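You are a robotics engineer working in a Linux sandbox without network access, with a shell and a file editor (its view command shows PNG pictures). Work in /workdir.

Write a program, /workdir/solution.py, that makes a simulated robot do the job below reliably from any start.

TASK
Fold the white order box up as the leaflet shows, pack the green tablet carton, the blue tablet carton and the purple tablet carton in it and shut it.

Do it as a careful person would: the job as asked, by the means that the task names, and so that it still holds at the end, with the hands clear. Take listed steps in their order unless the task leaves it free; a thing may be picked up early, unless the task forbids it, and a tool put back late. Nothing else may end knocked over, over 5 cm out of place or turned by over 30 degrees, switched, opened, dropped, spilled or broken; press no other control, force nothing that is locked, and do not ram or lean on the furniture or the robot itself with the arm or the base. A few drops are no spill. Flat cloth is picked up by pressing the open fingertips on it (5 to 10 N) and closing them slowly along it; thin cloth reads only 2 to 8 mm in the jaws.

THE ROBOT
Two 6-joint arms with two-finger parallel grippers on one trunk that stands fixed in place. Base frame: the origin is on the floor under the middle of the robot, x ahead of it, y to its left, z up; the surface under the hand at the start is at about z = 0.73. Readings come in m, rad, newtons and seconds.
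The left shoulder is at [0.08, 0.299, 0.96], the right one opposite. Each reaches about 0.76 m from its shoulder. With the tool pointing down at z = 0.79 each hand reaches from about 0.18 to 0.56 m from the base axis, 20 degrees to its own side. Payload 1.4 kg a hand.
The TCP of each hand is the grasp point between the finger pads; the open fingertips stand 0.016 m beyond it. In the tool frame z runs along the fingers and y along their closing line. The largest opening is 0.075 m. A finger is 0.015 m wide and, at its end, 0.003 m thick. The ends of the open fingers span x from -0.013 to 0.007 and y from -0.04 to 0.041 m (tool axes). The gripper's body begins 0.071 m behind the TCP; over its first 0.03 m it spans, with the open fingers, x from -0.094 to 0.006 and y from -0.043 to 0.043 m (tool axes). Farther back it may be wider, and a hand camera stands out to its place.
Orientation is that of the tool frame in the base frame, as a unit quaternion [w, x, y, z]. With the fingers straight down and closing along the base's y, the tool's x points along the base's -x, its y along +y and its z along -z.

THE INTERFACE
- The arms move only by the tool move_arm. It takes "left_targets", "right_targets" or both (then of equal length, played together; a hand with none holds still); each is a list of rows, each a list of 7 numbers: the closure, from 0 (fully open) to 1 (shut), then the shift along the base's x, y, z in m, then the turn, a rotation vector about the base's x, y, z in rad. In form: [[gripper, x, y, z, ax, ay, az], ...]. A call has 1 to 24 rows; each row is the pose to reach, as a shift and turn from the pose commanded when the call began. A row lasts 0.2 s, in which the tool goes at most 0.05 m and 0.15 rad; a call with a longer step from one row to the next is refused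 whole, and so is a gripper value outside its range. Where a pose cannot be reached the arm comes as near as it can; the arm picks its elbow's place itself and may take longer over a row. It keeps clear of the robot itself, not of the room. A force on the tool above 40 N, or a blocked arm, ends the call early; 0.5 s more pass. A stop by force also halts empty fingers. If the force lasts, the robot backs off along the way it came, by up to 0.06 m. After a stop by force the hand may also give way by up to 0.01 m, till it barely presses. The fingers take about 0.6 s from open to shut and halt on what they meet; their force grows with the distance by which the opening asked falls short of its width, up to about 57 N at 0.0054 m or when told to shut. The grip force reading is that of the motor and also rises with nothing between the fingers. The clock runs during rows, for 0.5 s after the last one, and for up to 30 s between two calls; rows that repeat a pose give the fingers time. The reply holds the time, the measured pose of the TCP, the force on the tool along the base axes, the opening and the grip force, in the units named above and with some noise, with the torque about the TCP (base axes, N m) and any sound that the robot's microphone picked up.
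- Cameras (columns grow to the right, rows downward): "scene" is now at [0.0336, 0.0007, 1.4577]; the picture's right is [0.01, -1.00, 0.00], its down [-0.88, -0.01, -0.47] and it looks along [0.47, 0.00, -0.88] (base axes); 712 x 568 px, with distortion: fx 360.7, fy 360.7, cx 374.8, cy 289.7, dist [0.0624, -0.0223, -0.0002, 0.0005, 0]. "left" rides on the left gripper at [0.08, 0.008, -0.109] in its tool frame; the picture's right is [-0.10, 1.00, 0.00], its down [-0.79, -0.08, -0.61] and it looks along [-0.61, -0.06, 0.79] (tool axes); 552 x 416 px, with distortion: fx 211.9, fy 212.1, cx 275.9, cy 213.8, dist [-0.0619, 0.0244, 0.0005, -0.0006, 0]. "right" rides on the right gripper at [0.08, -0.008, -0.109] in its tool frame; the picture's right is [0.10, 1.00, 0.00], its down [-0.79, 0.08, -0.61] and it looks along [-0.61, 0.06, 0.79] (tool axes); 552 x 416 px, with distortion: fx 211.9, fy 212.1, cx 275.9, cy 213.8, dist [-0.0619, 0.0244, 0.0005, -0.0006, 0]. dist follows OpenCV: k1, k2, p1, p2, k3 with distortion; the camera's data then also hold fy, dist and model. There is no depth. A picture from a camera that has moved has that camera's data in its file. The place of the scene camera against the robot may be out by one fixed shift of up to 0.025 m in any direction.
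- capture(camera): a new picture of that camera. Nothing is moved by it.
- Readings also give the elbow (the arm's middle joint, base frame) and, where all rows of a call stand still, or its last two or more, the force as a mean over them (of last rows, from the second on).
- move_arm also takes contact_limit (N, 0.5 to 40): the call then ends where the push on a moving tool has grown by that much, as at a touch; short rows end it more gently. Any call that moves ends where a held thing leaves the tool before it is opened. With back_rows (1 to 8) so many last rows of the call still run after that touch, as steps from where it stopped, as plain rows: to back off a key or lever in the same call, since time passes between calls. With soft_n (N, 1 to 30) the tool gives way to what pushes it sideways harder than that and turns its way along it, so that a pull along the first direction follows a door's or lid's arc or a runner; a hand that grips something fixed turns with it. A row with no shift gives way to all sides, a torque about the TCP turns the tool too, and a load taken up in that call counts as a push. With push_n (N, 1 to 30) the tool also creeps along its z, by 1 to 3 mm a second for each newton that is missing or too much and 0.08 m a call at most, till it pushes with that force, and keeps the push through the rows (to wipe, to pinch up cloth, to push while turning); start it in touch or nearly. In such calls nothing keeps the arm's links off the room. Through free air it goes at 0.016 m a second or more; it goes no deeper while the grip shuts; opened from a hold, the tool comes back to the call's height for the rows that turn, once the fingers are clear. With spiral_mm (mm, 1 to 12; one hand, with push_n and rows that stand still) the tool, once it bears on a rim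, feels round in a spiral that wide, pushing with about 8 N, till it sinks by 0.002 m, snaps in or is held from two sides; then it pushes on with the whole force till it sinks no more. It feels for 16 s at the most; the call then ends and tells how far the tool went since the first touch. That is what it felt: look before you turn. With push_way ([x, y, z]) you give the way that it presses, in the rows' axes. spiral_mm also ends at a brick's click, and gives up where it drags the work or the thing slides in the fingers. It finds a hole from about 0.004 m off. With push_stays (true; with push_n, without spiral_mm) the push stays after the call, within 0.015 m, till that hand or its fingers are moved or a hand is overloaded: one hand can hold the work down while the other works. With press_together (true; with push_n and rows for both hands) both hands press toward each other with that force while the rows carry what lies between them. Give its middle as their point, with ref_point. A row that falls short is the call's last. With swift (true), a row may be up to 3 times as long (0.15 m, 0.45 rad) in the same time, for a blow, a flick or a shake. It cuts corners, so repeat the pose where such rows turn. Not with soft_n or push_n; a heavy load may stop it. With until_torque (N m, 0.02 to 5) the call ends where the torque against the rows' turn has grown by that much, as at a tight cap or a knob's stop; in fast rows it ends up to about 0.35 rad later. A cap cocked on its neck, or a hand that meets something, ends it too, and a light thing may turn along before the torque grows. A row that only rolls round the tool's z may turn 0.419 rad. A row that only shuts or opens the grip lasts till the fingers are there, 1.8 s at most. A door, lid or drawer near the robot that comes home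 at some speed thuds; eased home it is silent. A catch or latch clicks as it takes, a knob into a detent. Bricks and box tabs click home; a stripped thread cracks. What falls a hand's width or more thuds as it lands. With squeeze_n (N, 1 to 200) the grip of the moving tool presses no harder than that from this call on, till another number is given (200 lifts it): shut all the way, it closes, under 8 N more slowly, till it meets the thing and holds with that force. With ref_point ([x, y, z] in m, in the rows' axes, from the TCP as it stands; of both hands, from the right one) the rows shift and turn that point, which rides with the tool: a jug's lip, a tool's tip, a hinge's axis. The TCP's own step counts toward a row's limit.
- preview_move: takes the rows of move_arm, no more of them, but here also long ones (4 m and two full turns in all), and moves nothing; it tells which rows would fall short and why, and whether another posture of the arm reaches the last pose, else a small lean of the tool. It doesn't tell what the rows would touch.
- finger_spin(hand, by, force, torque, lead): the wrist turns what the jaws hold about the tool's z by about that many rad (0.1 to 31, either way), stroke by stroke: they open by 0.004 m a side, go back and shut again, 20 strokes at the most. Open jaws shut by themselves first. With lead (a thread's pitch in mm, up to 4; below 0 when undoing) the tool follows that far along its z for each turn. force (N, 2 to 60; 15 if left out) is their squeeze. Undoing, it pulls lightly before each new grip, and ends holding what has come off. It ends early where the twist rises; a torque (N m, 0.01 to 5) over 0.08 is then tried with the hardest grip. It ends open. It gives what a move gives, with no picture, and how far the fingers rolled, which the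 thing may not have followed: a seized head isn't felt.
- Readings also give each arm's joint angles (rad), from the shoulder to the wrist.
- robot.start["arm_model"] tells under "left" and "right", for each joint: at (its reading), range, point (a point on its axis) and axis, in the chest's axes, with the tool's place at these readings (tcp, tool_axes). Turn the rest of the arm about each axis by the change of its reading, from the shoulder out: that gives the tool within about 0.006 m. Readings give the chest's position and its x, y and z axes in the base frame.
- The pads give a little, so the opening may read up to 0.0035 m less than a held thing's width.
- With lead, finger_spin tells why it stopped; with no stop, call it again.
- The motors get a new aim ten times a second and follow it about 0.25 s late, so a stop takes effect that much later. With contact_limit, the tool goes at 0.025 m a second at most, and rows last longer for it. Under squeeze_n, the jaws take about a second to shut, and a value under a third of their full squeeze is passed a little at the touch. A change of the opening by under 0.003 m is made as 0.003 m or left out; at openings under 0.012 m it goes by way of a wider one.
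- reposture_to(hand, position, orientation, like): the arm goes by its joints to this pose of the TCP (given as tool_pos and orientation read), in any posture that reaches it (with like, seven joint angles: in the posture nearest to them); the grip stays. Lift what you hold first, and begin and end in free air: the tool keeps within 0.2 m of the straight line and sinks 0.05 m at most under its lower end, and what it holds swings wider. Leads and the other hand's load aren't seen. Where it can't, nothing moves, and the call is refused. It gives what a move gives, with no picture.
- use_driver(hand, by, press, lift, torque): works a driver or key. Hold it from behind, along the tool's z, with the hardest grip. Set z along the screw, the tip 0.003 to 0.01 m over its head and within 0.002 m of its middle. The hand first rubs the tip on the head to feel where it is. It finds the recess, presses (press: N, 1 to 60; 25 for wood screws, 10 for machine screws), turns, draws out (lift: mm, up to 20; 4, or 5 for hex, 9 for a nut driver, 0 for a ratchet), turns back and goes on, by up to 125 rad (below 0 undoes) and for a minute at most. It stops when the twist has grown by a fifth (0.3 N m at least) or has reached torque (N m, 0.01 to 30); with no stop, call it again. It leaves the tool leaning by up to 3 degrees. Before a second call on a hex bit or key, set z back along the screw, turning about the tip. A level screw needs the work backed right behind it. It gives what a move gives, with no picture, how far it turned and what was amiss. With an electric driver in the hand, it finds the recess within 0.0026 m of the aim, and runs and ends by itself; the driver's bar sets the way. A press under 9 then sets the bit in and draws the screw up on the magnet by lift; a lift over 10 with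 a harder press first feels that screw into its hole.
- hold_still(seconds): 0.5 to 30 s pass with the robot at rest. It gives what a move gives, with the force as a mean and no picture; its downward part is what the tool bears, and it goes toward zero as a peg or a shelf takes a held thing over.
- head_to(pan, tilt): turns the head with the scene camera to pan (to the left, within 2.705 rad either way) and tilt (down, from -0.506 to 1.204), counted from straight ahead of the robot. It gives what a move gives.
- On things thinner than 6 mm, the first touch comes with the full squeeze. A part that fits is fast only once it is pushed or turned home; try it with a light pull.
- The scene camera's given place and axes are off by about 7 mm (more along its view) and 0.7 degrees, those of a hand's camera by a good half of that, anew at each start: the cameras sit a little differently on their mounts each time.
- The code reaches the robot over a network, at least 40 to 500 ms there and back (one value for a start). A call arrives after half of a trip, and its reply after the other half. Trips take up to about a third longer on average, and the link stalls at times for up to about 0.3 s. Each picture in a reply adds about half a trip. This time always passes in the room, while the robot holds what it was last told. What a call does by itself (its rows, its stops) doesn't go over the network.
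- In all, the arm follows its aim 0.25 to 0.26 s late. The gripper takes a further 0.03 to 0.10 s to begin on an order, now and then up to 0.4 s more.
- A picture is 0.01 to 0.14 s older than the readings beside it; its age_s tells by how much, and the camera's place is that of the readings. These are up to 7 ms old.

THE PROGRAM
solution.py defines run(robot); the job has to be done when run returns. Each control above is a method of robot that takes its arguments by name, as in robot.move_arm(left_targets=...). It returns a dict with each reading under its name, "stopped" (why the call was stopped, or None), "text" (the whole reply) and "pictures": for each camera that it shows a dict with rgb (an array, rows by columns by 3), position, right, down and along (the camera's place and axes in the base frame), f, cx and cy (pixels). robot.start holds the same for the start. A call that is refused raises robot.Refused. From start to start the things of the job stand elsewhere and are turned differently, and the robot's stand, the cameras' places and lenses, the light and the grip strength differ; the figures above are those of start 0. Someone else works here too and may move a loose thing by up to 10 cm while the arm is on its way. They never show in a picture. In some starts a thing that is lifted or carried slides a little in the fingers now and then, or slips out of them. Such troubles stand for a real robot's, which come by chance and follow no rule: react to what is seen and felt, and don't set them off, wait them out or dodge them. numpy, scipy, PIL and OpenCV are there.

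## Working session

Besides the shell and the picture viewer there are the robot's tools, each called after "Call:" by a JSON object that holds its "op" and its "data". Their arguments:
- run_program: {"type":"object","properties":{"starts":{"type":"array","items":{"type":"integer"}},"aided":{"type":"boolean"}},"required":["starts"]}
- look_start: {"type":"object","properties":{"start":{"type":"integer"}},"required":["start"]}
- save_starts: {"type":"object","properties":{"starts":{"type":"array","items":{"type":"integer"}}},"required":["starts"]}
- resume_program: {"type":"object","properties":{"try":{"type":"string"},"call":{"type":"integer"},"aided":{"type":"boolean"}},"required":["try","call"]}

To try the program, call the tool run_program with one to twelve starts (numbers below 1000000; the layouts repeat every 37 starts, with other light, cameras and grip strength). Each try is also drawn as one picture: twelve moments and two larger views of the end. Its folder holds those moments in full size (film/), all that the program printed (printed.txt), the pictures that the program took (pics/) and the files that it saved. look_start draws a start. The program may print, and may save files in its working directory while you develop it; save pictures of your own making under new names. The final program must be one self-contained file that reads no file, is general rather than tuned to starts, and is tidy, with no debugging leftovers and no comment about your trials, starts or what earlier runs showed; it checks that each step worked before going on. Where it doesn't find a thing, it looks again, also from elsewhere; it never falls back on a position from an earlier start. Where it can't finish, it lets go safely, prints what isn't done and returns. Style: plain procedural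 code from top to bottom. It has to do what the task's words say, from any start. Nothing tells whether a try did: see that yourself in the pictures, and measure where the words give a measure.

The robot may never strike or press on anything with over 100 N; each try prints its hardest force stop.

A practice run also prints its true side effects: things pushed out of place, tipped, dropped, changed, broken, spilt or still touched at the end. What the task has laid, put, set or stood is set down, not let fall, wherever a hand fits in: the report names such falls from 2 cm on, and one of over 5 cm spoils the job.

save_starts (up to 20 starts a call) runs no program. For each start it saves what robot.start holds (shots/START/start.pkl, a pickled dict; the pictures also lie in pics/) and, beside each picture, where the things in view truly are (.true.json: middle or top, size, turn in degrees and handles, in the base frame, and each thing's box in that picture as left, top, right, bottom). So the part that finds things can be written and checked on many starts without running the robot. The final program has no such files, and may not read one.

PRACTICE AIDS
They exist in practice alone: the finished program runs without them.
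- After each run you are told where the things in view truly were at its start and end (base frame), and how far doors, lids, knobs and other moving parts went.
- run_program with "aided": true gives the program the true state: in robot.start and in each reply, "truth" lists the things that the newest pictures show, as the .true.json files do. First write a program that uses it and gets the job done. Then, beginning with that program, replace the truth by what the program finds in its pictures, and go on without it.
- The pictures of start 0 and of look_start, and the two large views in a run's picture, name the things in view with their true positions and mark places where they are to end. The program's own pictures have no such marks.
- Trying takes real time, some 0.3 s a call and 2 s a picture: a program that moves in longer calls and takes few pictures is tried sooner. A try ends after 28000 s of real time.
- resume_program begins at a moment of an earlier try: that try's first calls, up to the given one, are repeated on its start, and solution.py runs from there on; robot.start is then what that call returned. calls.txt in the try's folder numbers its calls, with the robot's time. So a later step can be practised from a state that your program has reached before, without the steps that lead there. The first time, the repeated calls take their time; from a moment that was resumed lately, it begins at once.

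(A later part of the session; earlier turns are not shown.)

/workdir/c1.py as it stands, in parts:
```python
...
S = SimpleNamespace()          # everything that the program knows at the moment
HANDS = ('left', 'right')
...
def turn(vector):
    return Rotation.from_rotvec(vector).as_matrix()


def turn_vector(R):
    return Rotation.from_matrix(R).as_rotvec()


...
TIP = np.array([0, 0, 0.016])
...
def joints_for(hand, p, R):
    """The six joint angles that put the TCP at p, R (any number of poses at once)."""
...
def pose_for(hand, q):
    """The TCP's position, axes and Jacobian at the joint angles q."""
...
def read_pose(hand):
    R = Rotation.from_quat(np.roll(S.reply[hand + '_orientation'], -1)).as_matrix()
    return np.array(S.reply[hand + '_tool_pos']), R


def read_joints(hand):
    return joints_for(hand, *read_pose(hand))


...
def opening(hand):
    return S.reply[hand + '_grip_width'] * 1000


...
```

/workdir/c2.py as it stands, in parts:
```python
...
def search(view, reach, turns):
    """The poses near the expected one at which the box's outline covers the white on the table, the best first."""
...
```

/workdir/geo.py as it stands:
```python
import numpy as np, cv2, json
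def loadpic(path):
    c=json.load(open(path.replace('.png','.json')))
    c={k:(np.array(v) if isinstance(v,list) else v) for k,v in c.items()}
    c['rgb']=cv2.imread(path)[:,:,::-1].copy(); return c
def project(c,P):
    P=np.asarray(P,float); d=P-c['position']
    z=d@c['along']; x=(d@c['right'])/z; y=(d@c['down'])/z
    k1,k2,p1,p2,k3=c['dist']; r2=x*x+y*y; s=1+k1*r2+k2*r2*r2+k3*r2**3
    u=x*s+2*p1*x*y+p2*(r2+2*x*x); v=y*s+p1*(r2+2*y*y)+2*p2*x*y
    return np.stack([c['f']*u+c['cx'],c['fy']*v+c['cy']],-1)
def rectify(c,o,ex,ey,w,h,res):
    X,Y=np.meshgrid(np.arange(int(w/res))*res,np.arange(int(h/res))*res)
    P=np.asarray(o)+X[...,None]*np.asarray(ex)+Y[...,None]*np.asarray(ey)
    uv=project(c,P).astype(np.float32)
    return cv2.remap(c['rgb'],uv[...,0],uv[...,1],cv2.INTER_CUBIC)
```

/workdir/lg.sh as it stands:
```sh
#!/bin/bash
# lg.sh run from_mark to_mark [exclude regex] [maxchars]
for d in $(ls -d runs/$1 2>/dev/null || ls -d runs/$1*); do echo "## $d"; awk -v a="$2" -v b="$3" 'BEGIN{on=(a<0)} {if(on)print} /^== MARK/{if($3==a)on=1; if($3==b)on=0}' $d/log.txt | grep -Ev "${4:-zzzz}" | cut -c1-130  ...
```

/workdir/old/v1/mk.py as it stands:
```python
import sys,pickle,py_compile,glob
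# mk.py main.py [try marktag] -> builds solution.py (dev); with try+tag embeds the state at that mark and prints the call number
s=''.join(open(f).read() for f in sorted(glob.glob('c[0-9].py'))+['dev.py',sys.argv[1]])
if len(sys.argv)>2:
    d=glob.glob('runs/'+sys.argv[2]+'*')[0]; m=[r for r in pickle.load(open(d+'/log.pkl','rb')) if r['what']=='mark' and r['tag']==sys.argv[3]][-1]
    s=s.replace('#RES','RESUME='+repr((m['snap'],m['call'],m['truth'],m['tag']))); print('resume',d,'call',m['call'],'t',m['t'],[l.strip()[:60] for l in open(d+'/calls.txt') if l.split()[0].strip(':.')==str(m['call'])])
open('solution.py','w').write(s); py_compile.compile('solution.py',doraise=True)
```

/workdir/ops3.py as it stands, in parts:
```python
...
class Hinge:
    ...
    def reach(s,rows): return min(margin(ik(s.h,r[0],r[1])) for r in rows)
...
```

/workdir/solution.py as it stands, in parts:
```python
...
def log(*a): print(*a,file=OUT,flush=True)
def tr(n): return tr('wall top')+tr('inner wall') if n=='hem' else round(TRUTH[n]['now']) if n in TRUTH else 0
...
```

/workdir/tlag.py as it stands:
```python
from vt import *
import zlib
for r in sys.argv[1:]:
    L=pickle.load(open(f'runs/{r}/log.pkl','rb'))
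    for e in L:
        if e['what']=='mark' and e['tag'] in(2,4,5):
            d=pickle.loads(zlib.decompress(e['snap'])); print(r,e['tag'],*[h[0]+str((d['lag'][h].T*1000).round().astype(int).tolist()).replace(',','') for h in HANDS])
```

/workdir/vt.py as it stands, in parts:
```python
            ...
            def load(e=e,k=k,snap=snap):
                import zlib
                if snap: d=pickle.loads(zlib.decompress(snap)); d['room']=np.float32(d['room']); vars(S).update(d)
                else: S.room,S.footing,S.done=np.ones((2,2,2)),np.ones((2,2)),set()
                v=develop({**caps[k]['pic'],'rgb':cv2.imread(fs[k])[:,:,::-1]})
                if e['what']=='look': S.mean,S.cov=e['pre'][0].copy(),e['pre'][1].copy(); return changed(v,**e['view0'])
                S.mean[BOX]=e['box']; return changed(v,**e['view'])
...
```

```bash
cd /workdir && cat > tl4.py <<'E'
from vt import *
r,hh,a,b=sys.argv[1],sys.argv[2],int(sys.argv[3]),int(sys.argv[4])
L=pickle.load(open(f'runs/{r}/log.pkl','rb')); sent={}
for e in L:
    if 'left_tool_pos' not in e: continue
    if e['what']=='move_arm':
        h=[k[:-8] for k in e['args'] if 'targets' in k][0]; rows=e['args'][h+'_targets']
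        S.reply=e
        short=re.search(r'out of reach.*?row (\d+).*?short by ([\d.]+) m', e['text'])
        if h in sent and not e['stopped']:
            row=np.array(rows[int(short[1])-1 if short else -1]); p,R=sent[h]; sent[h]=(p+row[1:4],turn(row[4:])@R)
        else:
            for x in HANDS:
                if e['stopped'] or x not in sent: sent[x]=read_pose(x)
        p,R=read_pose(h)
        if a<=e['call']<=b and (h==hh or e['stopped']): print(e['call'],h[0],'n',len(rows),((sent[h][0]-p)*1000).round().astype(int),(turn_vector(sent[h][1]@R.T)*1000).round().astype(int),read_joints(h).round(2),np.round(e[h+'_contact_force']).astype(int),'short' if short else '',(e['stopped'] or '')[:60])
E
python3 tl4.py 084_start150 left 150 262
```

```text
150 l n 5 [-1  1 -3] [ 16   1 -35] [-0.35  0.81  1.59  0.8   0.04 -0.08] [-3  1  0]  
151 l n 6 [2 4 9] [ 10 -20 -19] [-0.34  0.72  1.54  0.94  0.04 -0.07] [1 0 0]  
154 l n 10 [ 2  3 -5] [ 24 -13   0] [-0.76  0.89  1.25  1.08  0.02 -0.49] [0 0 0]  
157 l n 2 [-3  4 -6] [ 33 -10  -8] [-0.77  0.97  1.25  1.   -0.01 -0.5 ] [0 0 1]  
158 l n 3 [-4  5 -7] [ 32  -6 -11] [-0.77  0.99  1.27  0.95 -0.02 -0.51] [0 1 0]  
159 l n 1 [-4  1 -1] [ 10   7 -31] [-0.77  0.99  1.28  0.94 -0.01 -0.5 ] [ 0 -2  0]  
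160 l n 1 [-2  2  0] [ 28  -2 -14] [-0.77  1.    1.26  0.95 -0.01 -0.5 ] [-2  2  1]  
161 l n 5 [ -8  17 -50] [ 74  -5 -12] [-0.77  1.01  1.27  0.93 -0.01 -0.5 ] [-1  4 19]  
162 l n 17 [0 0 0] [0 0 0] [-0.48  0.89  1.64  0.52  0.72 -0.26] [0 2 4]  stopped in row 17 (left hand): the held thing left the tool;
163 l n 3 [ -1  46 -48] [236 -61 -16] [-0.48  0.88  1.66  0.5   0.67 -0.26] [ 0 -4 14]  
164 l n 11 [ -8  15 -42] [72 21 -1] [-0.71  0.92  1.43  0.77  0.17 -0.42] [-3  2 18]  
165 l n 4 [ 4 -8 17] [-27 -13   6] [-0.71  0.88  1.42  0.84  0.15 -0.43] [ 0  0 -1]  
166 l n 2 [-4  3 -1] [32 24 13] [-0.77  0.87  1.26  1.04  0.   -0.47] [-2  1  0]  
169 l n 2 [-1 -3 -5] [-27  20  -7] [-0.73  0.93  1.34  0.97 -0.01 -0.45] [0 0 1]  
170 l n 1 [  8 -13  16] [-60 -23  15] [-0.73  0.93  1.33  0.94  0.02 -0.46] [ 0 -1 -1]  
171 l n 3 [-4 -2 -6] [-21  29  14] [-0.73  0.95  1.34  0.91  0.02 -0.46] [-1  0  1]  
172 l n 1 [-4  0 -5] [-15  31  -6] [-0.73  0.95  1.35  0.89  0.02 -0.45] [1 0 0]  
173 l n 6 [-10   2 -47] [-25  41  -2] [-0.73  0.97  1.34  0.88  0.03 -0.45] [-2  2 21]  
174 l n 17 [ -8  46 -52] [171   0 -36] [-0.51  0.86  1.63  0.57  0.51 -0.27] [-2 -4 19]  
175 l n 2 [ -6  54 -56] [198 -17 -37] [-0.49  0.87  1.63  0.57  0.53 -0.25] [-3 -5 20]  
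176 l n 3 [ -5  54 -56] [210 -24 -41] [-0.48  0.88  1.63  0.56  0.54 -0.24] [-2 -5 20]  
177 l n 9 [-10  14 -42] [68 24 -5] [-0.68  0.92  1.44  0.78  0.19 -0.41] [-3  1 18]  
178 l n 4 [ 3 -7 19] [-23 -16   6] [-0.69  0.88  1.42  0.85  0.17 -0.42] [0 0 0]  
179 l n 2 [-4  3  0] [31 17 13] [-0.74  0.88  1.26  1.05  0.03 -0.46] [-2  3  0]  
182 l n 2 [-3 -5 -6] [-35  21 -13] [-0.69  0.9   1.38  0.94  0.02 -0.42] [0 0 0]  
183 l n 1 [-2 -7  8] [-38   8 -12] [-0.69  0.9   1.39  0.9   0.03 -0.41] [ 2 -1  0]  
184 l n 3 [-7 -2 -6] [-15  32  -4] [-0.69  0.93  1.39  0.87  0.03 -0.41] [0 0 1]  
185 l n 1 [-7  4 -5] [17 32 15] [-0.69  0.93  1.39  0.9   0.01 -0.42] [0 1 1]  
186 l n 1 [-4 -3 -3] [-30  23 -10] [-0.69  0.93  1.39  0.88  0.03 -0.42] [0 1 1]  
187 l n 6 [-11   0 -46] [-37  40  -9] [-0.69  0.95  1.4   0.85  0.03 -0.42] [ 0 -1 21]  
188 l n 17 [ -5  42 -63] [184 -61 -58] [-0.37  0.89  1.65  0.59  0.7  -0.14] [-1 -3 22]  
189 l n 1 [ -5  42 -63] [184 -61 -58] [-0.37  0.89  1.65  0.59  0.7  -0.14] [ 0 -2 21]  
190 l n 4 [0 0 0] [0 0 0] [-0.36  0.91  1.63  0.59  0.76 -0.11] [1 0 2]  stopped in row 4 (left hand): the held thing left the tool; 
191 l n 3 [ -3  50 -61] [253 -55 -57] [-0.36  0.91  1.64  0.58  0.73 -0.12] [-1 -4 21]  
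193 l n 11 [-12  13 -40] [48 36 -2] [-0.63  0.89  1.48  0.77  0.19 -0.36] [-2  1 18]  
194 l n 4 [ 2 -6 17] [-30  -4   4] [-0.64  0.85  1.47  0.83  0.17 -0.37] [1 1 0]  
195 l n 2 [-4  4 -2] [24 36 21] [-0.74  0.86  1.29  1.04  0.02 -0.46] [-2  2  0]  
198 l n 10 [ 0 -5 -1] [-44  18  -8] [-0.31  0.73  1.58  0.91  0.02 -0.05] [1 0 0]  
201 l n 3 [-3 -2 -4] [-39  25  -2] [-0.32  0.79  1.58  0.85  0.03 -0.04] [0 0 1]  
202 l n 3 [-6  0 -5] [-34  32   4] [-0.31  0.81  1.59  0.8   0.03 -0.04] [ 0 -1  1]  
203 l n 1 [-6 -3 -2] [-34  32  10] [-0.32  0.81  1.6   0.79  0.03 -0.06] [0 0 1]  
205 l n 15 [-5 -8 -7] [ -9  48 -27] [-0.25  0.91  1.39  0.87  0.05  1.04] [-1 -1  1]  
206 l n 6 [ 1 -7 12] [-13  21 -11] [-0.25  0.84  1.32  1.02  0.05  1.06] [ 0  1 -1]  
209 l n 10 [-1 -9 -5] [-13  38  15] [-0.61  0.67  1.65  0.93  0.1   0.59] [0 0 0]  
212 l n 4 [-5 -6 -4] [-2 49  7] [-0.63  0.73  1.67  0.83  0.1   0.58] [0 0 1]  
213 l n 3 [-7 -4 -5] [ 0 56  2] [-0.63  0.78  1.67  0.79  0.1   0.57] [1 0 1]  
214 l n 1 [ 1 -1 -2] [-7 42 -7] [-0.62  0.8   1.67  0.79  0.1   0.58] [-2  0  2]  
215 l n 1 [ 8 -3 16] [-18  -1  -3] [-0.62  0.79  1.66  0.8   0.09  0.59] [ 0 -1 -1]  
216 l n 1 [-1 -3  7] [-16  41  18] [-0.62  0.79  1.66  0.8   0.1   0.58] [-1  0  0]  
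217 l n 5 [-21   1 -36] [-28 111  11] [-0.62  0.81  1.66  0.77  0.1   0.59] [-1 -2 21]  
218 l n 2 [-16   1 -32] [-22 109  36] [-0.61  0.83  1.63  0.79  0.1   0.58] [-2  0 18]  
219 l n 2 [ -4  -3 -21] [-17  43 -36] [-0.61  0.81  1.66  0.74  0.08  0.6 ] [ 0  0 13]  
220 l n 7 [ -6  -3 -20] [-15  53 -47] [-0.62  0.78  1.72  0.73  0.08  0.95] [-2 -1 13]  
221 l n 8 [-12  -2 -19] [  9  70 -49] [-0.62  0.72  1.83  0.68  0.07  1.36] [-2 -1 15]  
222 l n 5 [-16   5 -17] [ 27  86 -30] [-0.61  0.67  1.92  0.64  0.06  1.63] [-2 -2 14]  
223 l n 2 [-21   9 -16] [ 44 102 -18] [-0.6   0.65  1.96  0.61  0.06  1.66] [ 0 -2 12]  
224 l n 2 [-29   3 -15] [ 32 119  28] [-0.61  0.65  1.97  0.61  0.06  1.64] [ 0  0 14]  
225 l n 18 [-5 -7  1] [ 0 51 26] [-0.62  0.7   1.63  0.94  0.1   0.61] [-1  2  0]  
228 l n 24 [ 2 -2  8] [-30 -34  37] [-0.19  0.58  1.66  0.96  0.04 -0.74] [ 2 -2 -1]  
229 l n 18 [-2  1 -3] [ 10 -29  19] [ 0.13  0.62  1.77  0.78  0.03 -1.74] [-1  0  1]  
232 l n 4 [-4 -7 -4] [-13 -34  -8] [ 0.12  0.71  1.78  0.69  0.04 -1.74] [0 0 1]  
233 l n 1 [ 2 -5 10] [ 21 -63   7] [ 0.12  0.68  1.8   0.66  0.03 -1.75] [ 2  0 -2]  
234 l n 1 [ 1 -5  9] [ 19 -56   7] [ 0.11  0.66  1.81  0.65  0.02 -1.75] [ 3  1 -1]  
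235 l n 3 [-6 -6 -5] [ 14 -22   4] [ 0.11  0.71  1.82  0.61  0.02 -1.76] [0 0 1]  
236 l n 2 [ 2 -5 10] [ 13 -61   8] [ 0.11  0.69  1.86  0.58  0.01 -1.76] [ 4  1 -1]  
237 l n 1 [ 3 -7 12] [ -7 -64   9] [ 0.11  0.69  1.86  0.57  0.03 -1.76] [ 1  1 -1]  
238 l n 1 [ 3 -1 11] [ 16 -64   0] [ 0.11  0.69  1.87  0.57  0.02 -1.76] [ 2  1 -1]  
239 l n 5 [-29   5 -38] [68 56 -5] [ 0.11  0.7   1.87  0.55  0.01 -1.76] [-1 -1 20]  
240 l n 2 [-21   4 -18] [74 24 13] [ 0.11  0.67  1.93  0.51  0.01 -1.79] [ 2  1 13]  
241 l n 2 [-24   1 -24] [ 40  44 -30] [ 0.1   0.71  1.86  0.61  0.01 -1.77] [-1  0 14]  
242 l n 7 [-21  -1 -25] [ 27  31 -44] [ 0.09  0.74  1.8   0.63  0.02 -1.42] [-2  1 14]  
243 l n 8 [-15  -1 -25] [  6  13 -46] [ 0.05  0.79  1.71  0.68  0.03 -1.03] [-1  1 12]  
244 l n 5 [-11  -4 -26] [ -7   7 -49] [ 0.02  0.81  1.65  0.7   0.04 -0.82] [-2  0 14]  
245 l n 2 [ -7  -8 -26] [-13   2 -13] [ 0.01  0.82  1.63  0.71  0.04 -0.81] [-4  2 14]  
246 l n 2 [ -5  -4 -27] [-7 -2 24] [-0.    0.83  1.61  0.72  0.02 -0.83] [-3  1 13]  
247 l n 18 [ 3  1 10] [ 12 -57  38] [ 0.11  0.57  1.83  0.71  0.02 -1.74] [3 0 0]  
250 l n 24 [-2 -4  0] [-19  15 -22] [-0.22  0.69  1.46  0.96 -0.03 -0.32] [-3  2  0]  
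251 l n 23 [ 1 -5 -2] [  3  23 -21] [-0.51  0.88  1.34  0.89 -0.04  1.  ] [0 0 0]  
254 l n 4 [-1 -1 -5] [ 0 43 -6] [-0.48  0.99  1.27  0.86 -0.03  1.03] [0 1 2]  
255 l n 1 [-6 -2  1] [ 6 64 18] [-0.48  0.99  1.23  0.9  -0.03  1.02] [-3  2  1]  
256 l n 1 [-1 -2  1] [ 2 52 -4] [-0.48  1.    1.19  0.93 -0.02  1.03] [-2  1  0]  
257 l n 3 [ -3  -1 -12] [ 1 47 -1] [-0.48  1.02  1.23  0.88 -0.02  1.03] [0 0 4]  
258 l n 3 [ 1 -7 15] [-4  7  6] [-0.49  0.97  1.31  0.81 -0.02  1.01] [ 4 -1 -2]  
259 l n 1 [-9  2 -9] [ 37  69 -15] [-0.49  0.98  1.31  0.82 -0.02  1.01] [-1  0  3]  
260 l n 1 [-9  5 -8] [39 75  1] [-0.49  0.98  1.3   0.82 -0.02  1.01] [-1  0  4]  
261 l n 5 [-21   5 -62] [  9 100   7] [-0.49  0.98  1.31  0.81 -0.03  1.01] [-2 -1 24]  
262 l n 2 [-15  -8 -36] [-28  82 -33] [-0.51  0.94  1.39  0.76 -0.02  1.02] [ 0  0 17]  
```

```bash
cd /workdir; python3 - <<'E'
import pickle
L=pickle.load(open('runs/084_start150/log.pkl','rb'))
for e in L:
    if e.get('call') in(162,) and e['what']=='move_arm': print(e['text']); print([k for k in e])
E
cat > tl5.py <<'E'
from vt import *
def samples(r,hh):
    L=pickle.load(open(f'runs/{r}/log.pkl','rb')); sent={}; seg=0; out=[]; qb={}; segs={0:None}
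    for e in L:
        if 'left_tool_pos' not in e: continue
        S.reply=e
        if e['what']=='move_arm':
            h=[k[:-8] for k in e['args'] if 'targets' in k][0]; rows=np.array(e['args'][h+'_targets'])
            short=re.search(r'out of reach.*?row (\d+).*?short by ([\d.]+) m', e['text'])
            if h in sent and not e['stopped'] and not(short and float(short[2])>.002):
                rows=rows[:int(short[1])] if short else rows
                p,R=sent[h]; tr=joints_for(h,np.vstack([p,p+rows[:,1:4]]),np.concatenate([R[None],turn(rows[:,4:])@R])); sent[h]=(p+rows[-1,1:4],turn(rows[-1,4:])@R)
                q=read_joints(h)
                if h==hh and np.linalg.norm(e[h+'_contact_force'])<3.5 and q[2]>.8 and opening(h)>40 and read_pose(h)[0][2]>.785:
                    for j in range(6):
                        s=np.sign(tr[-1,j]-tr[max(len(tr)-3,0),j])
                        k=len(tr)-1
                        while k>0 and (tr[k,j]-tr[k-1,j])*s>=-1e-4: k-=1
                        if (tr[-1,j]-tr[k,j])*s>.07:
                            _,R,J=pose_for(h,q); G=np.linalg.inv(J); G[:,3:]=G[:,3:]@R
                            out.append((seg,j,s,tr[-1,j]-q[j],G[j]))
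            else:
                for x in HANDS:
                    if e['stopped'] or x not in sent or x==h: sent[x]=read_pose(x)
                seg+=1; segs[seg]=(e['call'],h==hh)
    return out,segs
for r in sys.argv[1:]:
  for hh in HANDS:
    D,segs=samples(r,hh); ids=sorted({d[0] for d in D}); y=np.array([d[3] for d in D])
    res=[]
    for model in('joint','cart'):
        A=np.zeros((len(D),12+6*len(ids)))
        for i,(sg,j,s,_,g) in enumerate(D):
            A[i,j]=1; A[i,6+j]=s; k=12+6*ids.index(sg)
            if model=='joint': A[i,k+j]=1
            else: A[i,k:k+6]=-g
        pr=np.r_[[.005]*6,[.05]*6,np.tile([.015]*6 if model=='joint' else [.006]*3+[.025]*3,len(ids))]
        x=np.linalg.solve(A.T@A/.003**2+np.diag(pr**-2),A.T@y/.003**2); res.append(np.sqrt(np.mean((A@x-y)**2))*1000)
    print(r,hh,len(D),'rms',np.round(res,1),'sag',(x[:6]*1000).round(),'fr',(x[6:12]*1000).round())
    if len(sys.argv)<3:
        for i,sg in enumerate(ids): print('   ',segs[sg],sum(d[0]==sg for d in D),(x[12+6*i:18+6*i]*1000).round())
E
python3 tl5.py 084_start150; python3 tl5.py 084_start149 084_start151 084_start148 084_start153
```

```text
t: 311.3
left_tool_pos: [0.3526, 0.0158, 0.7642]
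left_orientation: [-0.087, 0.119, 0.928, -0.343]
left_contact_force: [0.2, 1.5, 4.0]
left_mean force: [-2.09, -4.04, 18.06]
left_ft_torque: [0.06, -0.07, -0.04]
left_grip_width: 0.0424
left_grasp_force: 0.1
left_joint angles: [0.478, 0.895, 0.0, 1.635, 0.522, 0.852, 0.257]
left_elbow: [0.2609, 0.196, 1.1249]
right_tool_pos: [0.1321, -0.5093, 1.0014]
right_orientation: [0.058, 0.575, 0.816, -0.013]
right_contact_force: [-0.8, 1.0, -0.1]
right_mean force: [0.2, 0.02, 0.08]
right_ft_torque: [0.01, 0.03, -0.03]
right_grip_width: 0.0751
right_grasp_force: 0.1
right_joint angles: [-1.269, -0.122, 0.0, 1.843, 1.312, 1.522, -0.038]
right_elbow: [0.0561, -0.2881, 1.2218]
left joints allow a turn about the tool's z of: [2.443, -1.745]
chest position: [0.0, -0.0001, 0.96]
chest axes: [[1.0, 0.0, 0.0], [0.0, 1.0, 0.0], [0.0, 0.0, 1.0]]
head pan, tilt: [0.0, 1.049]
stopped in row 17 (left hand): the held thing left the tool; the commanded pose is now the measured one
['what', 'call', 'args', 'tr', 'box', 'stopped', 'text', 't', 'left_tool_pos', 'left_orientation', 'left_contact_force', 'left_mean force', 'left_ft_torque', 'left_grip_width', 'left_grasp_force', 'left_joint angles', 'left_elbow', 'right_tool_pos', 'right_orientation', 'right_contact_force', 'right_mean force', 'right_ft_torque', 'right_grip_width', 'right_grasp_force', 'right_joint angles', 'right_elbow', "left joints allow a turn about the tool's z of", 'chest position', 'chest axes', 'head pan, tilt', 'stopped in row 17 (left hand)']
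084_start150 left 311 rms [26.9  7.8] sag [-0. -1. -9.  3. -2. 10.] fr [ 4. 16. 10. 16. 25. 19.]
    (1, True) 32 [-1. -9.  3. 14.  5. 23.]
    (111, True) 18 [-1. -1. -2. 12.  9. -3.]
    (162, True) 3 [  3.  -2.  -4. -11. -23.   1.]
    (190, True) 258 [  2.   3.  -2. -31. -10.  11.]
084_start150 right 196 rms [7.  6.7] sag [-3. -3.  3. -8.  1.  7.] fr [ 3. 15.  7. 17. 19. 13.]
    (1, False) 52 [-0. -1.  0.  4. -5. 11.]
    (190, False) 144 [ 0. -1.  0.  2. -6.  9.]
084_start149 left 302 rms [11.7  6.4] sag [ 2. -1. -2. -1.  5.  1.] fr [ 4. 17.  8. 15. 16. 17.]
084_start149 right 327 rms [10.8  7.1] sag [ -5.  -1.   4. -11.  -3.  -8.] fr [ 4. 13.  9. 21. 21. 17.]
084_start151 left 228 rms [8.7 7.6] sag [ 1.  2.  0. -2. -1.  6.] fr [ 4. 17. 10. 20. 21. 15.]
084_start151 right 281 rms [9.3 6.7] sag [-1. -2. -1. -6. -4.  2.] fr [ 3. 15. 10. 18. 17. 17.]
084_start148 left 285 rms [8.  7.6] sag [ 1. -1. -1. -4.  0.  7.] fr [ 4. 16. 11. 20. 23. 18.]
084_start148 right 208 rms [7.2 6.8] sag [ -1.  -6.   6. -10.   1.   4.] fr [ 4. 17.  9. 19. 25. 18.]
084_start153 left 327 rms [18.   6.9] sag [ 2.  1.  3. -7.  2. 16.] fr [ 3. 18.  9. 19. 23. 15.]
084_start153 right 143 rms [5.1 4.9] sag [-2. -2. -2. -4. -2.  0.] fr [ 5. 15. 12. 17. 13. 15.]
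```

```bash
cd /workdir && cat > tl6.py <<'E'
from vt import *
def samples(r,hh):
    L=pickle.load(open(f'{r}/log.pkl','rb')); sent={}; out=[]
    for e in L:
        if 'left_tool_pos' not in e: continue
        S.reply=e
        if e['what']=='move_arm':
            h=[k[:-8] for k in e['args'] if 'targets' in k][0]; rows=np.array(e['args'][h+'_targets'])
            short=re.search(r'out of reach.*?row (\d+).*?short by ([\d.]+) m', e['text'])
            if h in sent and not e['stopped'] and not(short and float(short[2])>.002):
                rows=rows[:int(short[1])] if short else rows
                p,R=sent[h]; tr=joints_for(h,np.vstack([p,p+rows[:,1:4]]),np.concatenate([R[None],turn(rows[:,4:])@R])); sent[h]=(p+rows[-1,1:4],turn(rows[-1,4:])@R)
                q=read_joints(h)
                if h==hh and np.linalg.norm(e[h+'_contact_force'])<3.5 and q[2]>.8 and opening(h)>40 and read_pose(h)[0][2]>.765:
                    hd=np.zeros(6)
                    for j in range(6):
                        s=np.sign(tr[-1,j]-tr[max(len(tr)-3,0),j]); k=len(tr)-1
                        while k>0 and (tr[k,j]-tr[k-1,j])*s>=-1e-4: k-=1
                        if (tr[-1,j]-tr[k,j])*s>(.02,.05,.035,.055,.055,.05)[j]: hd[j]=s
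                    p,R,J=pose_for(h,q); G=np.linalg.inv(J); G[:,3:]=G[:,3:]@R
                    if hd.any(): out.append(('m',hd,tr[-1]-q,G,J,q,p))
            else:
                for x in HANDS:
                    if e['stopped'] or x not in sent or x==h:
                        sent[x]=read_pose(x)
                        if x==hh: out.append(('s',h==hh))
    return out
D=[samples(r,h) for r in sorted(glob.glob('runs/084_*')+glob.glob('runs/080_*')) for h in HANDS]
pickle.dump(D,open('lagdata.pkl','wb'))
E
python3 tl6.py; cat > tl7.py <<'E'
import pickle,numpy as np
np.set_printoptions(precision=1,suppress=True,linewidth=200)
D=pickle.load(open('lagdata.pkl','rb'))
def ev(qs=.0015,qf=.001,r=.002,op=.003,orr=.02,oo=.3,keep=1,f0=(4,16,10,18,20,16),keepf=1,p0=(.004,.005),qo=0,show=0):
    E=[];T=[];X=[]
    f0=np.array(f0)/1000
    for d in D:
        x=np.r_[np.zeros(6),f0,np.zeros(6)]; O=np.array([op]*3+[orr]*3); P=np.diag(np.r_[[p0[0]]*6,[p0[1]]*6,O*1.5]**2)
        for e in d:
            if e[0]=='s':
                x[12:]=0; P[12:]=0; P[:,12:]=0; P[12:,12:]=np.diag((O*(1 if e[1] else oo))**2); continue
            _,hd,y,G,J,q,p=e; m=hd!=0
            F=np.r_[[keep]*6,[keepf]*6,[1]*6]; x0=np.r_[np.zeros(6),f0,np.zeros(6)]; x=x0+F*(x-x0); P=P*F*F[:,None]+np.diag(np.r_[np.ones(6)*qs,np.ones(6)*qf,O*qo]**2)
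            H=np.hstack([np.eye(6),np.diag(hd),-G])[m]; inn=y[m]-H@x; v=np.full(6,np.nan); v[m]=inn; E.append(v); T.append(np.linalg.norm(J[:3,m]@inn)); X.append((hd,q,p))
            K=P@H.T@np.linalg.inv(H@P@H.T+np.diag((np.ones(6)*r)[m]**2)); x=x+K@inn; P=P-K@H@P
            x[:6]=np.clip(x[:6],-.025,.025); x[6:12]=np.clip(x[6:12],0,.035)
    E=np.array(E);T=np.array(T)*1000
    if show: return E,X
    return np.sqrt(np.nanmean(E**2,0))*1000,np.round([np.sqrt((T**2).mean()),*np.percentile(T,[50,90,99])],2).tolist()
if __name__=='__main__':
  print('old',*ev(op=0,orr=0,f0=(4,20,14,18,12,12)))
  print('new',*ev())
  for k in (dict(qs=.0005),dict(qs=.0005,qf=.0005),dict(keep=.9),dict(keep=.9,keepf=.9),dict(keep=.9,keepf=.9,r=.004),dict(keep=.8,keepf=.9,r=.004,qs=.002,qf=.0015),dict(qs=.0005,qf=.0005,r=.005),dict(qs=0,qf=.001,r=.005),dict(qs=0,qf=.001,r=.005,qo=.1),dict(qs=0,qf=.001,r=.005,qo=.1,p0=(0,.005)),dict(qs=0,qf=0,r=.005),dict(qs=0,qf=.001,r=np.array([2,5,4,7,7,7])/1000,qo=.05,p0=(0,.005))): print(k,*ev(**k))
E
python3 tl7.py
```

```text
old [ 7.  12.7 17.2 19.  15.3 10.3] [5.8, 3.74, 9.16, 16.6]
new [ 5.2  8.4 10.2 13.6 15.1  8.9] [4.71, 3.24, 7.32, 12.6]
{'qs': 0.0005} [ 5.2  8.1  9.8 13.  14.5  8.8] [4.53, 3.14, 7.06, 11.92]
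{'qs': 0.0005, 'qf': 0.0005} [ 5.1  7.9  9.6 12.8 14.8  8.5] [4.43, 3.02, 6.94, 12.17]
{'keep': 0.9} [ 5.   8.1  9.6 13.1 14.   8.4] [4.53, 3.12, 7.11, 11.99]
{'keep': 0.9, 'keepf': 0.9} [ 4.8  7.9  9.3 12.7 13.4  8. ] [4.35, 3.0, 6.8, 11.63]
{'keep': 0.9, 'keepf': 0.9, 'r': 0.004} [ 4.6  7.7  8.8 12.2 13.4  7.5] [4.19, 2.84, 6.58, 11.4]
{'keep': 0.8, 'keepf': 0.9, 'r': 0.004, 'qs': 0.002, 'qf': 0.0015} [ 4.6  7.7  8.9 12.3 13.1  7.5] [4.25, 2.87, 6.69, 11.33]
{'qs': 0.0005, 'qf': 0.0005, 'r': 0.005} [ 4.7  7.7  8.9 12.4 14.2  7.7] [4.23, 2.86, 6.45, 12.0]
{'qs': 0, 'qf': 0.001, 'r': 0.005} [ 4.9  7.9  9.4 12.8 13.9  7.8] [4.32, 2.91, 6.47, 11.77]
{'qs': 0, 'qf': 0.001, 'r': 0.005, 'qo': 0.1} [ 5.   7.9  9.4 12.  14.   7.9] [4.17, 2.89, 6.44, 11.46]
{'qs': 0, 'qf': 0.001, 'r': 0.005, 'qo': 0.1, 'p0': (0, 0.005)} [ 5.2  8.   9.6 12.2 13.8  8. ] [4.38, 3.1, 6.89, 11.32]
{'qs': 0, 'qf': 0, 'r': 0.005} [ 4.8  8.   9.3 12.9 14.2  7.6] [4.32, 2.83, 6.4, 12.65]
{'qs': 0, 'qf': 0.001, 'r': array([0., 0., 0., 0., 0., 0.]), 'qo': 0.05, 'p0': (0, 0.005)} [ 4.9  7.8  9.  12.  13.8  7.5] [4.41, 3.13, 6.86, 11.47]
```

```bash
cd /workdir && cat > tl8.py <<'E'
from vt import *
import tl7
E,X=tl7.ev(qs=0,qf=0,r=.006,qo=.03,show=1)
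hd=np.array([x[0] for x in X]); q=np.array([x[1] for x in X]); p,R,J=pose_for('left',q)
c=R@np.array([-.03,0,-.11]); Jc=J[:,:3]+np.cross(J[:,3:],c[:,:,None],axis=1); g=Jc[:,2]
for j in range(6):
    m=~np.isnan(E[:,j]); y=E[m,j]*1000; h=hd[m,j]; t=g[m,j]
    A=np.c_[np.ones(m.sum()),t,h,h*abs(t)]; x=np.linalg.lstsq(A,y,rcond=None)[0]; r=y-A@x
    print(j,m.sum(),'t range',np.percentile(t,[5,95]).round(3),'coef',x.round(1),'rms',y.std().round(1),r.std().round(1),'pct of h*y',np.percentile(h*y,[1,10,25,50,75,90,99]).round())
E
python3 tl8.py
```

```text
0 2790 t range [0. 0.] coef [0.  0.  0.4 0. ] rms 4.8 4.8 pct of h*y [-12.  -5.  -3.   0.   3.   6.  12.]
1 4082 t range [-0.4 -0.2] coef [  1.5   6.6 -16.3  47.7] rms 7.7 6.9 pct of h*y [-17.  -9.  -5.  -0.   5.  10.  21.]
2 4114 t range [-0.3 -0.1] coef [-0.2  0.2 -4.1 20.4] rms 8.7 8.6 pct of h*y [-22. -10.  -5.   0.   5.  10.  21.]
3 4200 t range [-0.  0.] coef [ 0.4 15.5 -0.  99.4] rms 11.7 11.6 pct of h*y [-22. -12.  -6.   0.   8.  16.  33.]
4 1134 t range [-0.  0.] coef [  -0.3 -142.3   -2.5  197.8] rms 14.0 13.6 pct of h*y [-31. -15.  -8.  -1.   7.  16.  42.]
5 2420 t range [-0.  0.] coef [ -0.  228.8  -0.3 -69.1] rms 7.4 7.3 pct of h*y [-16.  -9.  -5.  -1.   4.   9.  20.]
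```

```bash
cd /workdir && cat mk.py xb.py xc.py; grep -n "def fake" -A12 mock.py; ./lg.sh 084_start152 6 7 zzzz 3000; ./lg.sh 084_start152 0 1 zzzz 3000;  ./lg.sh 084_start156 0 1 zzzz 1500; ./lg.sh 084_start156 6 7 zzzz 5000
```

```text
import os,sys,pickle,py_compile,glob
# mk.py UNTIL SIMT [try stage]... -> builds solution.py (dev); embeds the states at those marks (picked by robot time) and prints the call numbers
s=''.join(open(f).read() for f in sorted(glob.glob('c[0-9].py'))+['dev.py']+os.environ.get('X','').split()).replace('UNTIL=99; SIMT=2400',f'UNTIL={sys.argv[1]}; SIMT={sys.argv[2]}')
R={}
for t,st in zip(sys.argv[3::2],sys.argv[4::2]):
    d=glob.glob('runs/'+t)[0]; m=[r for r in pickle.load(open(d+'/log.pkl','rb')) if r['what']=='mark' and str(r['tag'])==st][-1]
    R[m['t']]=(m['snap'],m['call'],m['truth'],m['tag']); print('resume',d,'call',m['call'],'t',m['t'])
if R: s=s.replace('#RES','RESUME='+repr(R))
open('solution.py','w').write(s); py_compile.compile('solution.py',doraise=True)
def stages():
    def extra():
        def step():
            place = take_from_memory('purple')
            value, facing = grip_ease('right', place)
            note('purple at', place.round(3), value)
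            if value[0] < ENOUGH - 0.02: draw_nearer('purple', place)
            pick_up('right', 'purple', place, facing[0]); set_down('right', place, facing[0]); rest('right'); return True
        keep_trying(step, 6, 'no')
    return [lambda: keep_trying(get_bearings,3,'bearings'), extra]
def stages():
    def drops():
        keep_trying(lambda: pack('green'), 10, 'green')
        keep_trying(lambda: pack('blue'), 10, 'blue')
        for x, y, d in DROPS:
            slot = min(S.packed - {0}, key=abs); S.packed.discard(slot)
            def step():
                place = S.cartons.pop('blue', None)
                place = take_from_memory('blue') if place is None else place
                hand = max(HANDS, key=lambda h: grip_ease(h, place)[0]); facing = grip_ease(hand, place)[1][0]
                pick_up(hand, 'blue', place, facing)
                goal = np.r_[on_box(S.mean[BOX], x * np.sign(slot), y, 0)[:2], place[2] + d]
                if ease(carton_outline(hand, facing), goal)[0] < .1: goal[2] -= 2 * d
                go(hand, raised(S.aim[hand], .03)); go(hand, carton_grip(goal, facing, 66, 0), free=True)
                go(hand, *[changed(S.aim[hand], jaws=OPEN)] * 3, squeeze_n=200); let_go(hand); rest(hand); S.robot.capture(camera='scene')
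                t = TRUTH['blue tablet carton']; log('DROP', x, y, d, in_box_frame(np.r_[t['centre'][:2], t['yaw']]).round(), t['tilt'], t['foot_top_z'])
                return True
            keep_trying(step, 4, 'drop')
            keep_trying(lambda: pack('blue'), 10, 'blue')
            t = TRUTH['blue tablet carton']; log('PACKED', round(S.reply['t']), in_box_frame(np.r_[t['centre'][:2], t['yaw']]).round(), t['tilt'], t['foot_top_z'])
    return [None] * 7 + [drops]
DROPS = [(0, 0, 35), (30, 0, 60), (70, 0, 80), (45, -45, 10), (50, 45, 40), (24, 0, 0), (76, 0, 0)]
28:def fake(view,unsure=None,reach=.03,turns=None):
29-    S=G['S']; S.quality=1
30-    if reach>.2 and not S.done: b=tr['box']; S.mean[:3]=[*b['centre'][:2],b['yaw']]
31-    for name,(lo,hi) in (unsure or {}).items():
32-        S.mean[G['FOLD'][name]]=G['FLAPS'][name][5]+14 if name in G['FLAPS'] and hi==105 else 88 if 'ear' in name or lo>40 else 30
33-    return view
34-def carton(view,name,place,reach,swing=0):
35-    G['S'].quality=1; t=tr.get(name+' tablet carton'); return place if reach<.2 else t and np.r_[t['centre'][:2],t['yaw']]
36-def grip(h,w,f):
37-    G['S'].clicks+=1; R.held[h]=.0386 if f==25 else .0025; G['go'](h,G['changed'](w,jaws=0)); return R.held[h]*1000
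38-def survey(view):
39-    r=[r for r in L if r['what']=='picture'][-1]; v=G['changed'](G['develop'](geo.loadpic(sorted(glob.glob(d+'/pics/*scene.png'))[-1])),**r['view']); real(v)
40-    S=G['S']; S.room[G['GROUND'][...,1]<-.44]=.1
## runs/084_start152
plan green carton 15 [0.3 -0.01 -43.67] legs 1|leg right right -1 [0.3 -0.01 -43.67]|L 511 r q63 [4 1 -0]|grip 2.1|L 519 r q69 [6 -1 0]|way (left, 0, 1) [0.28]|carton green q35 False|draw green left [0.31 0.24 -65 ] 0.12 0.17 [-0.56 0 -0.83] [-0.8 0.26 0.54]|carton green q61 [-1 3 0 0]|carton green q80 [0 3 1 0]|draw green left [0.31 0.26 -63 ] 0.14 0.14 [-0.56 0 -0.83] [-0.8 -0.26 0.54]|carton green q63 [0 1 0 0]|carton green q44 False|Error take_from_memory:1806 < pack:1993 < <lambda>:2021 < keep_trying:1225 < for_each_carton:2021 < <lambda>:2139 Stuck("the green|END 956.4 Rs92 Ls88 Rfe90 Lfe90 Rbe88 Lbe87 fw89 wt81 iw98 Rw99 Lw100 fl59|
## runs/084_start152
park green 0.25 [left] {left: 0.3, right: 0.37}|to left [0.28 0.29 270 ]|carton green q79 [0 2 1 0]|grip 38.5|carry at 35|lowered 2|carton green q78 [0 0 0 0]|park blue 0.23 [] {left: 0.3, right: 0.37}|park purple 0.21 [] {left: 0.3, right: 0.37}|== MARK 1 call 34 t 74 [0.36 0.01 -93.06]|
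## runs/084_start156
park green 0.07 [left, right] {left: 0.05, right: 0.37}|to right [0.25 -0.49 90 ]|carton green q67 [22 -1 1 0]|grip 38.7|carry at 175|lowered 4|carton green q83 [11 12 0 0]|park blue 0.18 [right] {left: 0.05, right: 0.37}|to right [0.3 -0.58 300 ]|carton blue q80 [20 -3 -1 0]|grip 38.7|carry at 152|lowered 9|carton blue q82 [16 7 -2 0]|park purple 0.37 [] {left: 0.05, right: 0.29}|== MARK 1 call 76 t 146 [0.27 -0.11 -150.25]|
## runs/084_start156
draw green right [0.27 -0.45 91 ] 0.1 0.14 [0.07 -0.12 -0.99] [-0.26 -0.96 0.1 ]|carton green q84 [28 2 1 0]|carton green q79 [28 0 3 0]|plan green carton 17 [0.29 -0.24 -385.61] legs 1|leg right right -1 [0.29 -0.24 -385.61]|L 558 r q69 [25 4 1]|grip 2.2|L 566 r q71 [25 4 2]|way (right, 0, -1) [0.31]|carton green q83 [27 4 2 0]|grip 38.4|carry at 105|L 581 r q75 [25 4 2]|lowered 1|L 589 r q76 [25 4 2]|carton green q78 [24 4 2 3]|way (right, 50, 1) [0.39]|carton blue q83 [30 4 1 0]|grip 38.7|carry at 86|L 607 r q73 [25 3 2]|lowered 0|L 615 r q81 [25 3 2]|carton blue q81 [24 5 2 3]|draw purple right [0.3 -0.52 -35 ] 0.49 -0.04 [-0.11 0.39 -0.91] [-0.97 -0.26 0 ]|!! 619 travel ["right hand out of reach, approached as far as the arm can: row 17 (row 17: the arm would meet the robots body|carton purple q81 [28 2 1 0]|carton purple q81 [29 5 1 0]|draw purple right [0.31 -0.6 -35 ] 0.09 0.22 [-0.12 0.07 -0.99] [-0.49 0.86 0.12]|carton purple q71 [25 5 2 0]|carton purple q72 [28 4 2 0]|plan purple carton 16 [0.33 -0.21 -385.92] legs 1|leg right right -1 [0.33 -0.21 -385.92]|!! 643 travel 24 (right hand): the arm was blocked|plan purple carton 16 [0.33 -0.21 -385.92] legs 1|leg right right -1 [0.33 -0.21 -385.92]|!! 645 travel [the right forearm leant on something, up to 4 N]|L 647 r q56 [25 2 2]|plan purple carton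 17 [0.32 -0.23 -355.48] legs 1|leg right right -1 [0.32 -0.23 -355.48]|plan purple carton 17 [0.32 -0.23 -355.48] legs 1|leg right right -1 [0.32 -0.23 -355.48]|!! 650 travel 5 (right hand): the arm was blocked (forearm on something outside); the com [the right forearm le|!! 651 let_go [the right forearm leant on something, up to 10 N]|plan purple carton 17 [0.32 -0.23 -355.48] legs 1|leg right right -1 [0.32 -0.23 -355.48]|plan purple carton 17 [0.32 -0.23 -355.48] legs 1|leg right right -1 [0.32 -0.23 -355.48]|L 656 r q54 [24 3 2]|grip 1.9|L 666 r q68 [28 5 2]|way (right, -50, -1) [0.2]|carton purple q80 [32 3 1 0]|grip 38.7|carry at 65|L 683 r q74 [26 6 1]|!! 688 lower 3 (right hand): FORCE|!! 689 let_go ["right hand out of reach, approached as far as the arm can: row 1 (row 1: the arm would meet the robots body;|draw purple right [0.28 -0.6 -87 ] 0.46 0.1 [-0.24 -0.14 -0.96] [-0.5 0.87 0 ]|!! 694 travel ["right hand out of reach, approached as far as the arm can: row 14 (row 14: the arm would meet the robots body|carton purple q68 [20 2 1 3]|carton purple q75 [27 2 0 3]|Error keep_trying:1231 < for_each_carton:2021 < <lambda>:2139 < run:2149 Stuck("the purple carton couldnt be moved")|END 1122.5 Rs91 Ls88 Rfe90 Lfe90 Rbe88 Lbe89 fw89 wt80 iw98 Rw93 Lw98 fl62|
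```

```bash
cd /workdir && cat > tcar.py <<'E'
from vt import *
r,name,a,b=sys.argv[1],sys.argv[2],int(sys.argv[3]),int(sys.argv[4])
L=pickle.load(open(f'runs/{r}/log.pkl','rb'))
for e in L:
    if not a<=e.get('call',-1)<=b: continue
    if e['what'] in('carton','look','mark'):
        t=e['truth'][name+' tablet carton']; print('  ',e['what'],e['call'],np.round(t['centre'],3),t['yaw'],t.get('tilt'),e.get('r') if e['what']=='carton' else '')
    if e['what']=='move_arm':
        S.reply=e; h=[k[:-8] for k in e['args'] if 'targets' in k][0]; p,R=read_pose(h)
        print(e['call'],h[0],len(e['args'][h+'_targets']),(p+R@TIP).round(3),'w%d'%opening(h),np.round(e[h+'_contact_force']).astype(int),R[:,2].round(2),(e['stopped'] or '')[:40])
E
python3 tcar.py 084_start152 green 517 560 | cut -c1-150 | head -70; ls runs/084_start152/pics | tail -22 | tr '\n' ' '
```

```text
517 r 6 [ 0.364 -0.074  0.791] w74 [ 1  0 -1] [-0.02 -0.06 -1.  ] 
   look 519 [0.217 0.246 0.738] -64.0 0 
520 r 24 [ 0.189 -0.504  0.978] w74 [ 0 -2  1] [ 0.01 -0.04 -1.  ] 
521 r 3 [ 0.127 -0.507  0.985] w74 [ 0 -2  1] [ 0.01 -0.05 -1.  ] 
522 l 24 [0.286 0.293 0.826] w74 [-1  0  1] [-0.02  0.03 -1.  ] 
523 l 2 [0.279 0.282 0.791] w74 [-1  0  0] [-0.04  0.04 -1.  ] 
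   carton 525 [0.217 0.246 0.738] -64.0 0 None
   carton 525 [0.217 0.246 0.738] -64.0 0 None
526 l 24 [0.136 0.493 0.965] w74 [ 0  0 -1] [ 0.03  0.03 -1.  ] 
527 l 2 [0.125 0.496 0.972] w74 [-1  1 -2] [ 0.03  0.04 -1.  ] 
   carton 529 [0.217 0.246 0.738] -64.0 0 [  0.222   0.244 -65.   ]
530 l 18 [0.225 0.241 0.814] w0 [ 0 -1  1] [-0.55  0.   -0.83] 
   carton 532 [0.217 0.246 0.738] -64.0 0 [  0.216   0.249 -64.   ]
533 l 4 [0.212 0.248 0.774] w0 [ 0 -1  0] [-0.58  0.01 -0.82] 
534 l 3 [0.235 0.245 0.755] w0 [-2 -1  2] [-0.53 -0.   -0.85] 
535 l 17 [0.339 0.235 0.736] w0 [-3  1  2] [-0.47 -0.01 -0.88] 
536 l 4 [0.318 0.24  0.817] w0 [ 0  0 -1] [-0.56  0.01 -0.83] 
537 l 1 [0.316 0.24  0.819] w0 [-1  0 -1] [-0.57  0.01 -0.82] 
   carton 539 [0.216 0.246 0.738] -64.0 0 None
   carton 539 [0.216 0.246 0.738] -64.0 0 [  0.216   0.249 -63.   ]
540 l 8 [0.213 0.249 0.817] w0 [ 1  0 -1] [-0.57  0.01 -0.82] 
   carton 542 [0.216 0.246 0.738] -64.0 0 [  0.216   0.247 -64.   ]
543 l 4 [0.214 0.246 0.777] w0 [ 0 -1  1] [-0.57  0.   -0.82] 
544 l 3 [0.231 0.243 0.757] w0 [-1  1  2] [-0.53 -0.   -0.85] 
545 l 17 [0.318 0.254 0.737] w0 [-3  0  3] [-0.52  0.01 -0.85] 
546 l 4 [0.309 0.255 0.818] w0 [-1  0 -1] [-0.56  0.01 -0.83] 
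547 l 1 [0.307 0.256 0.82 ] w0 [-1  0 -1] [-0.57  0.01 -0.82] 
   carton 549 [0.239 0.258 0.75 ] -64.0 90 None
   carton 549 [0.239 0.258 0.75 ] -64.0 90 None
550 l 13 [0.123 0.503 0.98 ] w74 [1 1 2] [ 0.02  0.07 -1.  ] 
   carton 552 [0.239 0.258 0.75 ] -64.0 90 None
   carton 552 [0.239 0.258 0.75 ] -64.0 90 None
   carton 552 [0.239 0.258 0.75 ] -64.0 90 None
   carton 552 [0.239 0.258 0.75 ] -64.0 90 None
   carton 552 [0.239 0.258 0.75 ] -64.0 90 None
553 l 1 [0.123 0.503 0.98 ] w74 [-1 -1 -2] [ 0.02  0.07 -1.  ] 
   carton 555 [0.239 0.258 0.75 ] -64.0 90 None
   carton 555 [0.239 0.258 0.75 ] -64.0 90 None
   carton 555 [0.239 0.258 0.75 ] -64.0 90 None
   carton 555 [0.239 0.258 0.75 ] -64.0 90 None
   carton 555 [0.239 0.258 0.75 ] -64.0 90 None
556 l 9 [0.262 0.378 0.979] w74 [-1  0 -1] [ 0.06  0.02 -1.  ] 
   carton 558 [0.239 0.258 0.75 ] -64.0 90 None
   carton 558 [0.239 0.258 0.75 ] -64.0 90 None
   carton 558 [0.239 0.258 0.75 ] -64.0 90 None
   carton 558 [0.239 0.258 0.75 ] -64.0 90 None
   carton 558 [0.239 0.258 0.75 ] -64.0 90 None
559 l 9 [0.252 0.195 0.979] w74 [-1  1 -2] [ 0.06 -0.03 -1.  ] 
583_left.json 583_left.png 590_left.json 590_left.png 593_left.json 593_left.png 600_left.json 600_left.png 603_scene.json 603_scene.png 606_left.json 606_left.png 609_left.json 609_left.png 612_left.json 612_left.png 616_right.json 616_right.png 619_right.json 619_right.png 622_right.json 622_right.png 
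```

```bash
cd /workdir && sed -i 's/in(2,4,5)/in(2,4,6)/' tlag.py && python3 tlag.py 084_start152; python3 tl4.py 084_start152 left 520 547;  python3 tl5.py 084_start152
```

```text
084_start152 2 l[[-1 -7 -7 14 -5 12] [4 21 11 1 10 20]] r[[-3 3 -2 -7 -3 -6] [1 14 10 19 0 12]]
084_start152 4 l[[5 -25 25 -25 -18 17] [5 9 35 35 9 14]] r[[-3 3 -2 -7 -3 -6] [1 14 10 19 0 12]]
084_start152 6 l[[-2 -25 23 -1 -21 19] [2 16 14 22 16 14]] r[[1 7 -3 -2 -7 -4] [3 19 13 19 19 16]]
522 l n 24 [0 7 2] [ 14 -28 -40] [-0.24  0.06  2.36  0.75 -0.02  1.21] [-1  0  1]  
523 l n 2 [5 5 3] [ -1 -53 -30] [-0.3   0.15  2.43  0.62 -0.03  1.27] [-1  0  0]  
526 l n 24 [ 1  6 13] [29 11  9] [ 1.19 -0.12  1.93  1.29  0.01  0.07] [ 0  0 -1]  
527 l n 2 [ 1  7 13] [24 16  3] [ 1.26 -0.13  1.91  1.32  0.01  0.01] [-1  1 -2]  
530 l n 18 [-2  6  1] [  7  -4 -27] [-0.23  0.59  1.98  1.14  0.13  0.09] [ 0 -1  1]  
533 l n 4 [1 9 0] [ 15 -15 -31] [-0.22  0.7   2.04  1.01  0.12  0.09] [ 0 -1  0]  
534 l n 3 [2 8 2] [ 18 -18 -33] [-0.21  0.76  1.98  0.96  0.12  0.1 ] [-2 -1  2]  
535 l n 17 [-1 10  2] [ 24   1 -31] [-0.19  1.03  1.45  1.15  0.09  0.12] [-3  1  2]  
536 l n 4 [ 0  8 16] [ 15 -13 -30] [-0.18  0.88  1.44  1.41  0.09  0.12] [ 0  0 -1]  
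537 l n 1 [ 2  7 14] [ 13 -23 -31] [-0.18  0.88  1.44  1.42  0.1   0.12] [-1  0 -1]  
540 l n 8 [1 7 3] [ 29  -5 -17] [-0.14  0.56  2.05  1.14  0.07 -0.38] [ 1  0 -1]  
543 l n 4 [0 4 0] [ 10   1 -24] [-0.14  0.68  2.06  1.01  0.08 -0.39] [ 0 -1  1]  
544 l n 3 [2 5 2] [ 10   2 -31] [-0.15  0.74  2.01  0.95  0.08 -0.39] [-1  1  2]  
545 l n 17 [ 7 10 -4] [ 22 -19 -33] [-0.09  1.    1.54  1.15  0.04 -0.32] [-3  0  3]  
546 l n 4 [ 2  8 16] [ 14  -2 -29] [-0.09  0.83  1.53  1.37  0.04 -0.32] [-1  0 -1]  
547 l n 1 [ 4  7 14] [ 12 -10 -31] [-0.09  0.83  1.53  1.38  0.04 -0.32] [-1  0 -1]  
084_start152 left 257 rms [24.5  6.6] sag [ 1. -1. -1. -4.  2. 14.] fr [ 2. 15. 11. 19. 17. 16.]
    (1, True) 39 [-3. -5.  2.  7.  6. 20.]
    (58, True) 4 [  3.  -4.   1.  17. -24.   3.]
    (83, True) 11 [ 1.  2. -4. -8. -7.  4.]
    (99, True) 11 [  4.   0.  -0.   1. -15.  16.]
    (126, True) 192 [ 0. -6. -7. 32. -0.  0.]
084_start152 right 121 rms [5.8 5.3] sag [-0. -6.  0. -4. -1.  3.] fr [ 1. 14.  8. 19. 24. 15.]
    (1, False) 43 [  0.  -1.   2.   1. -10.   3.]
    (126, False) 78 [ 0. -0.  2.  2. -9.  5.]
```

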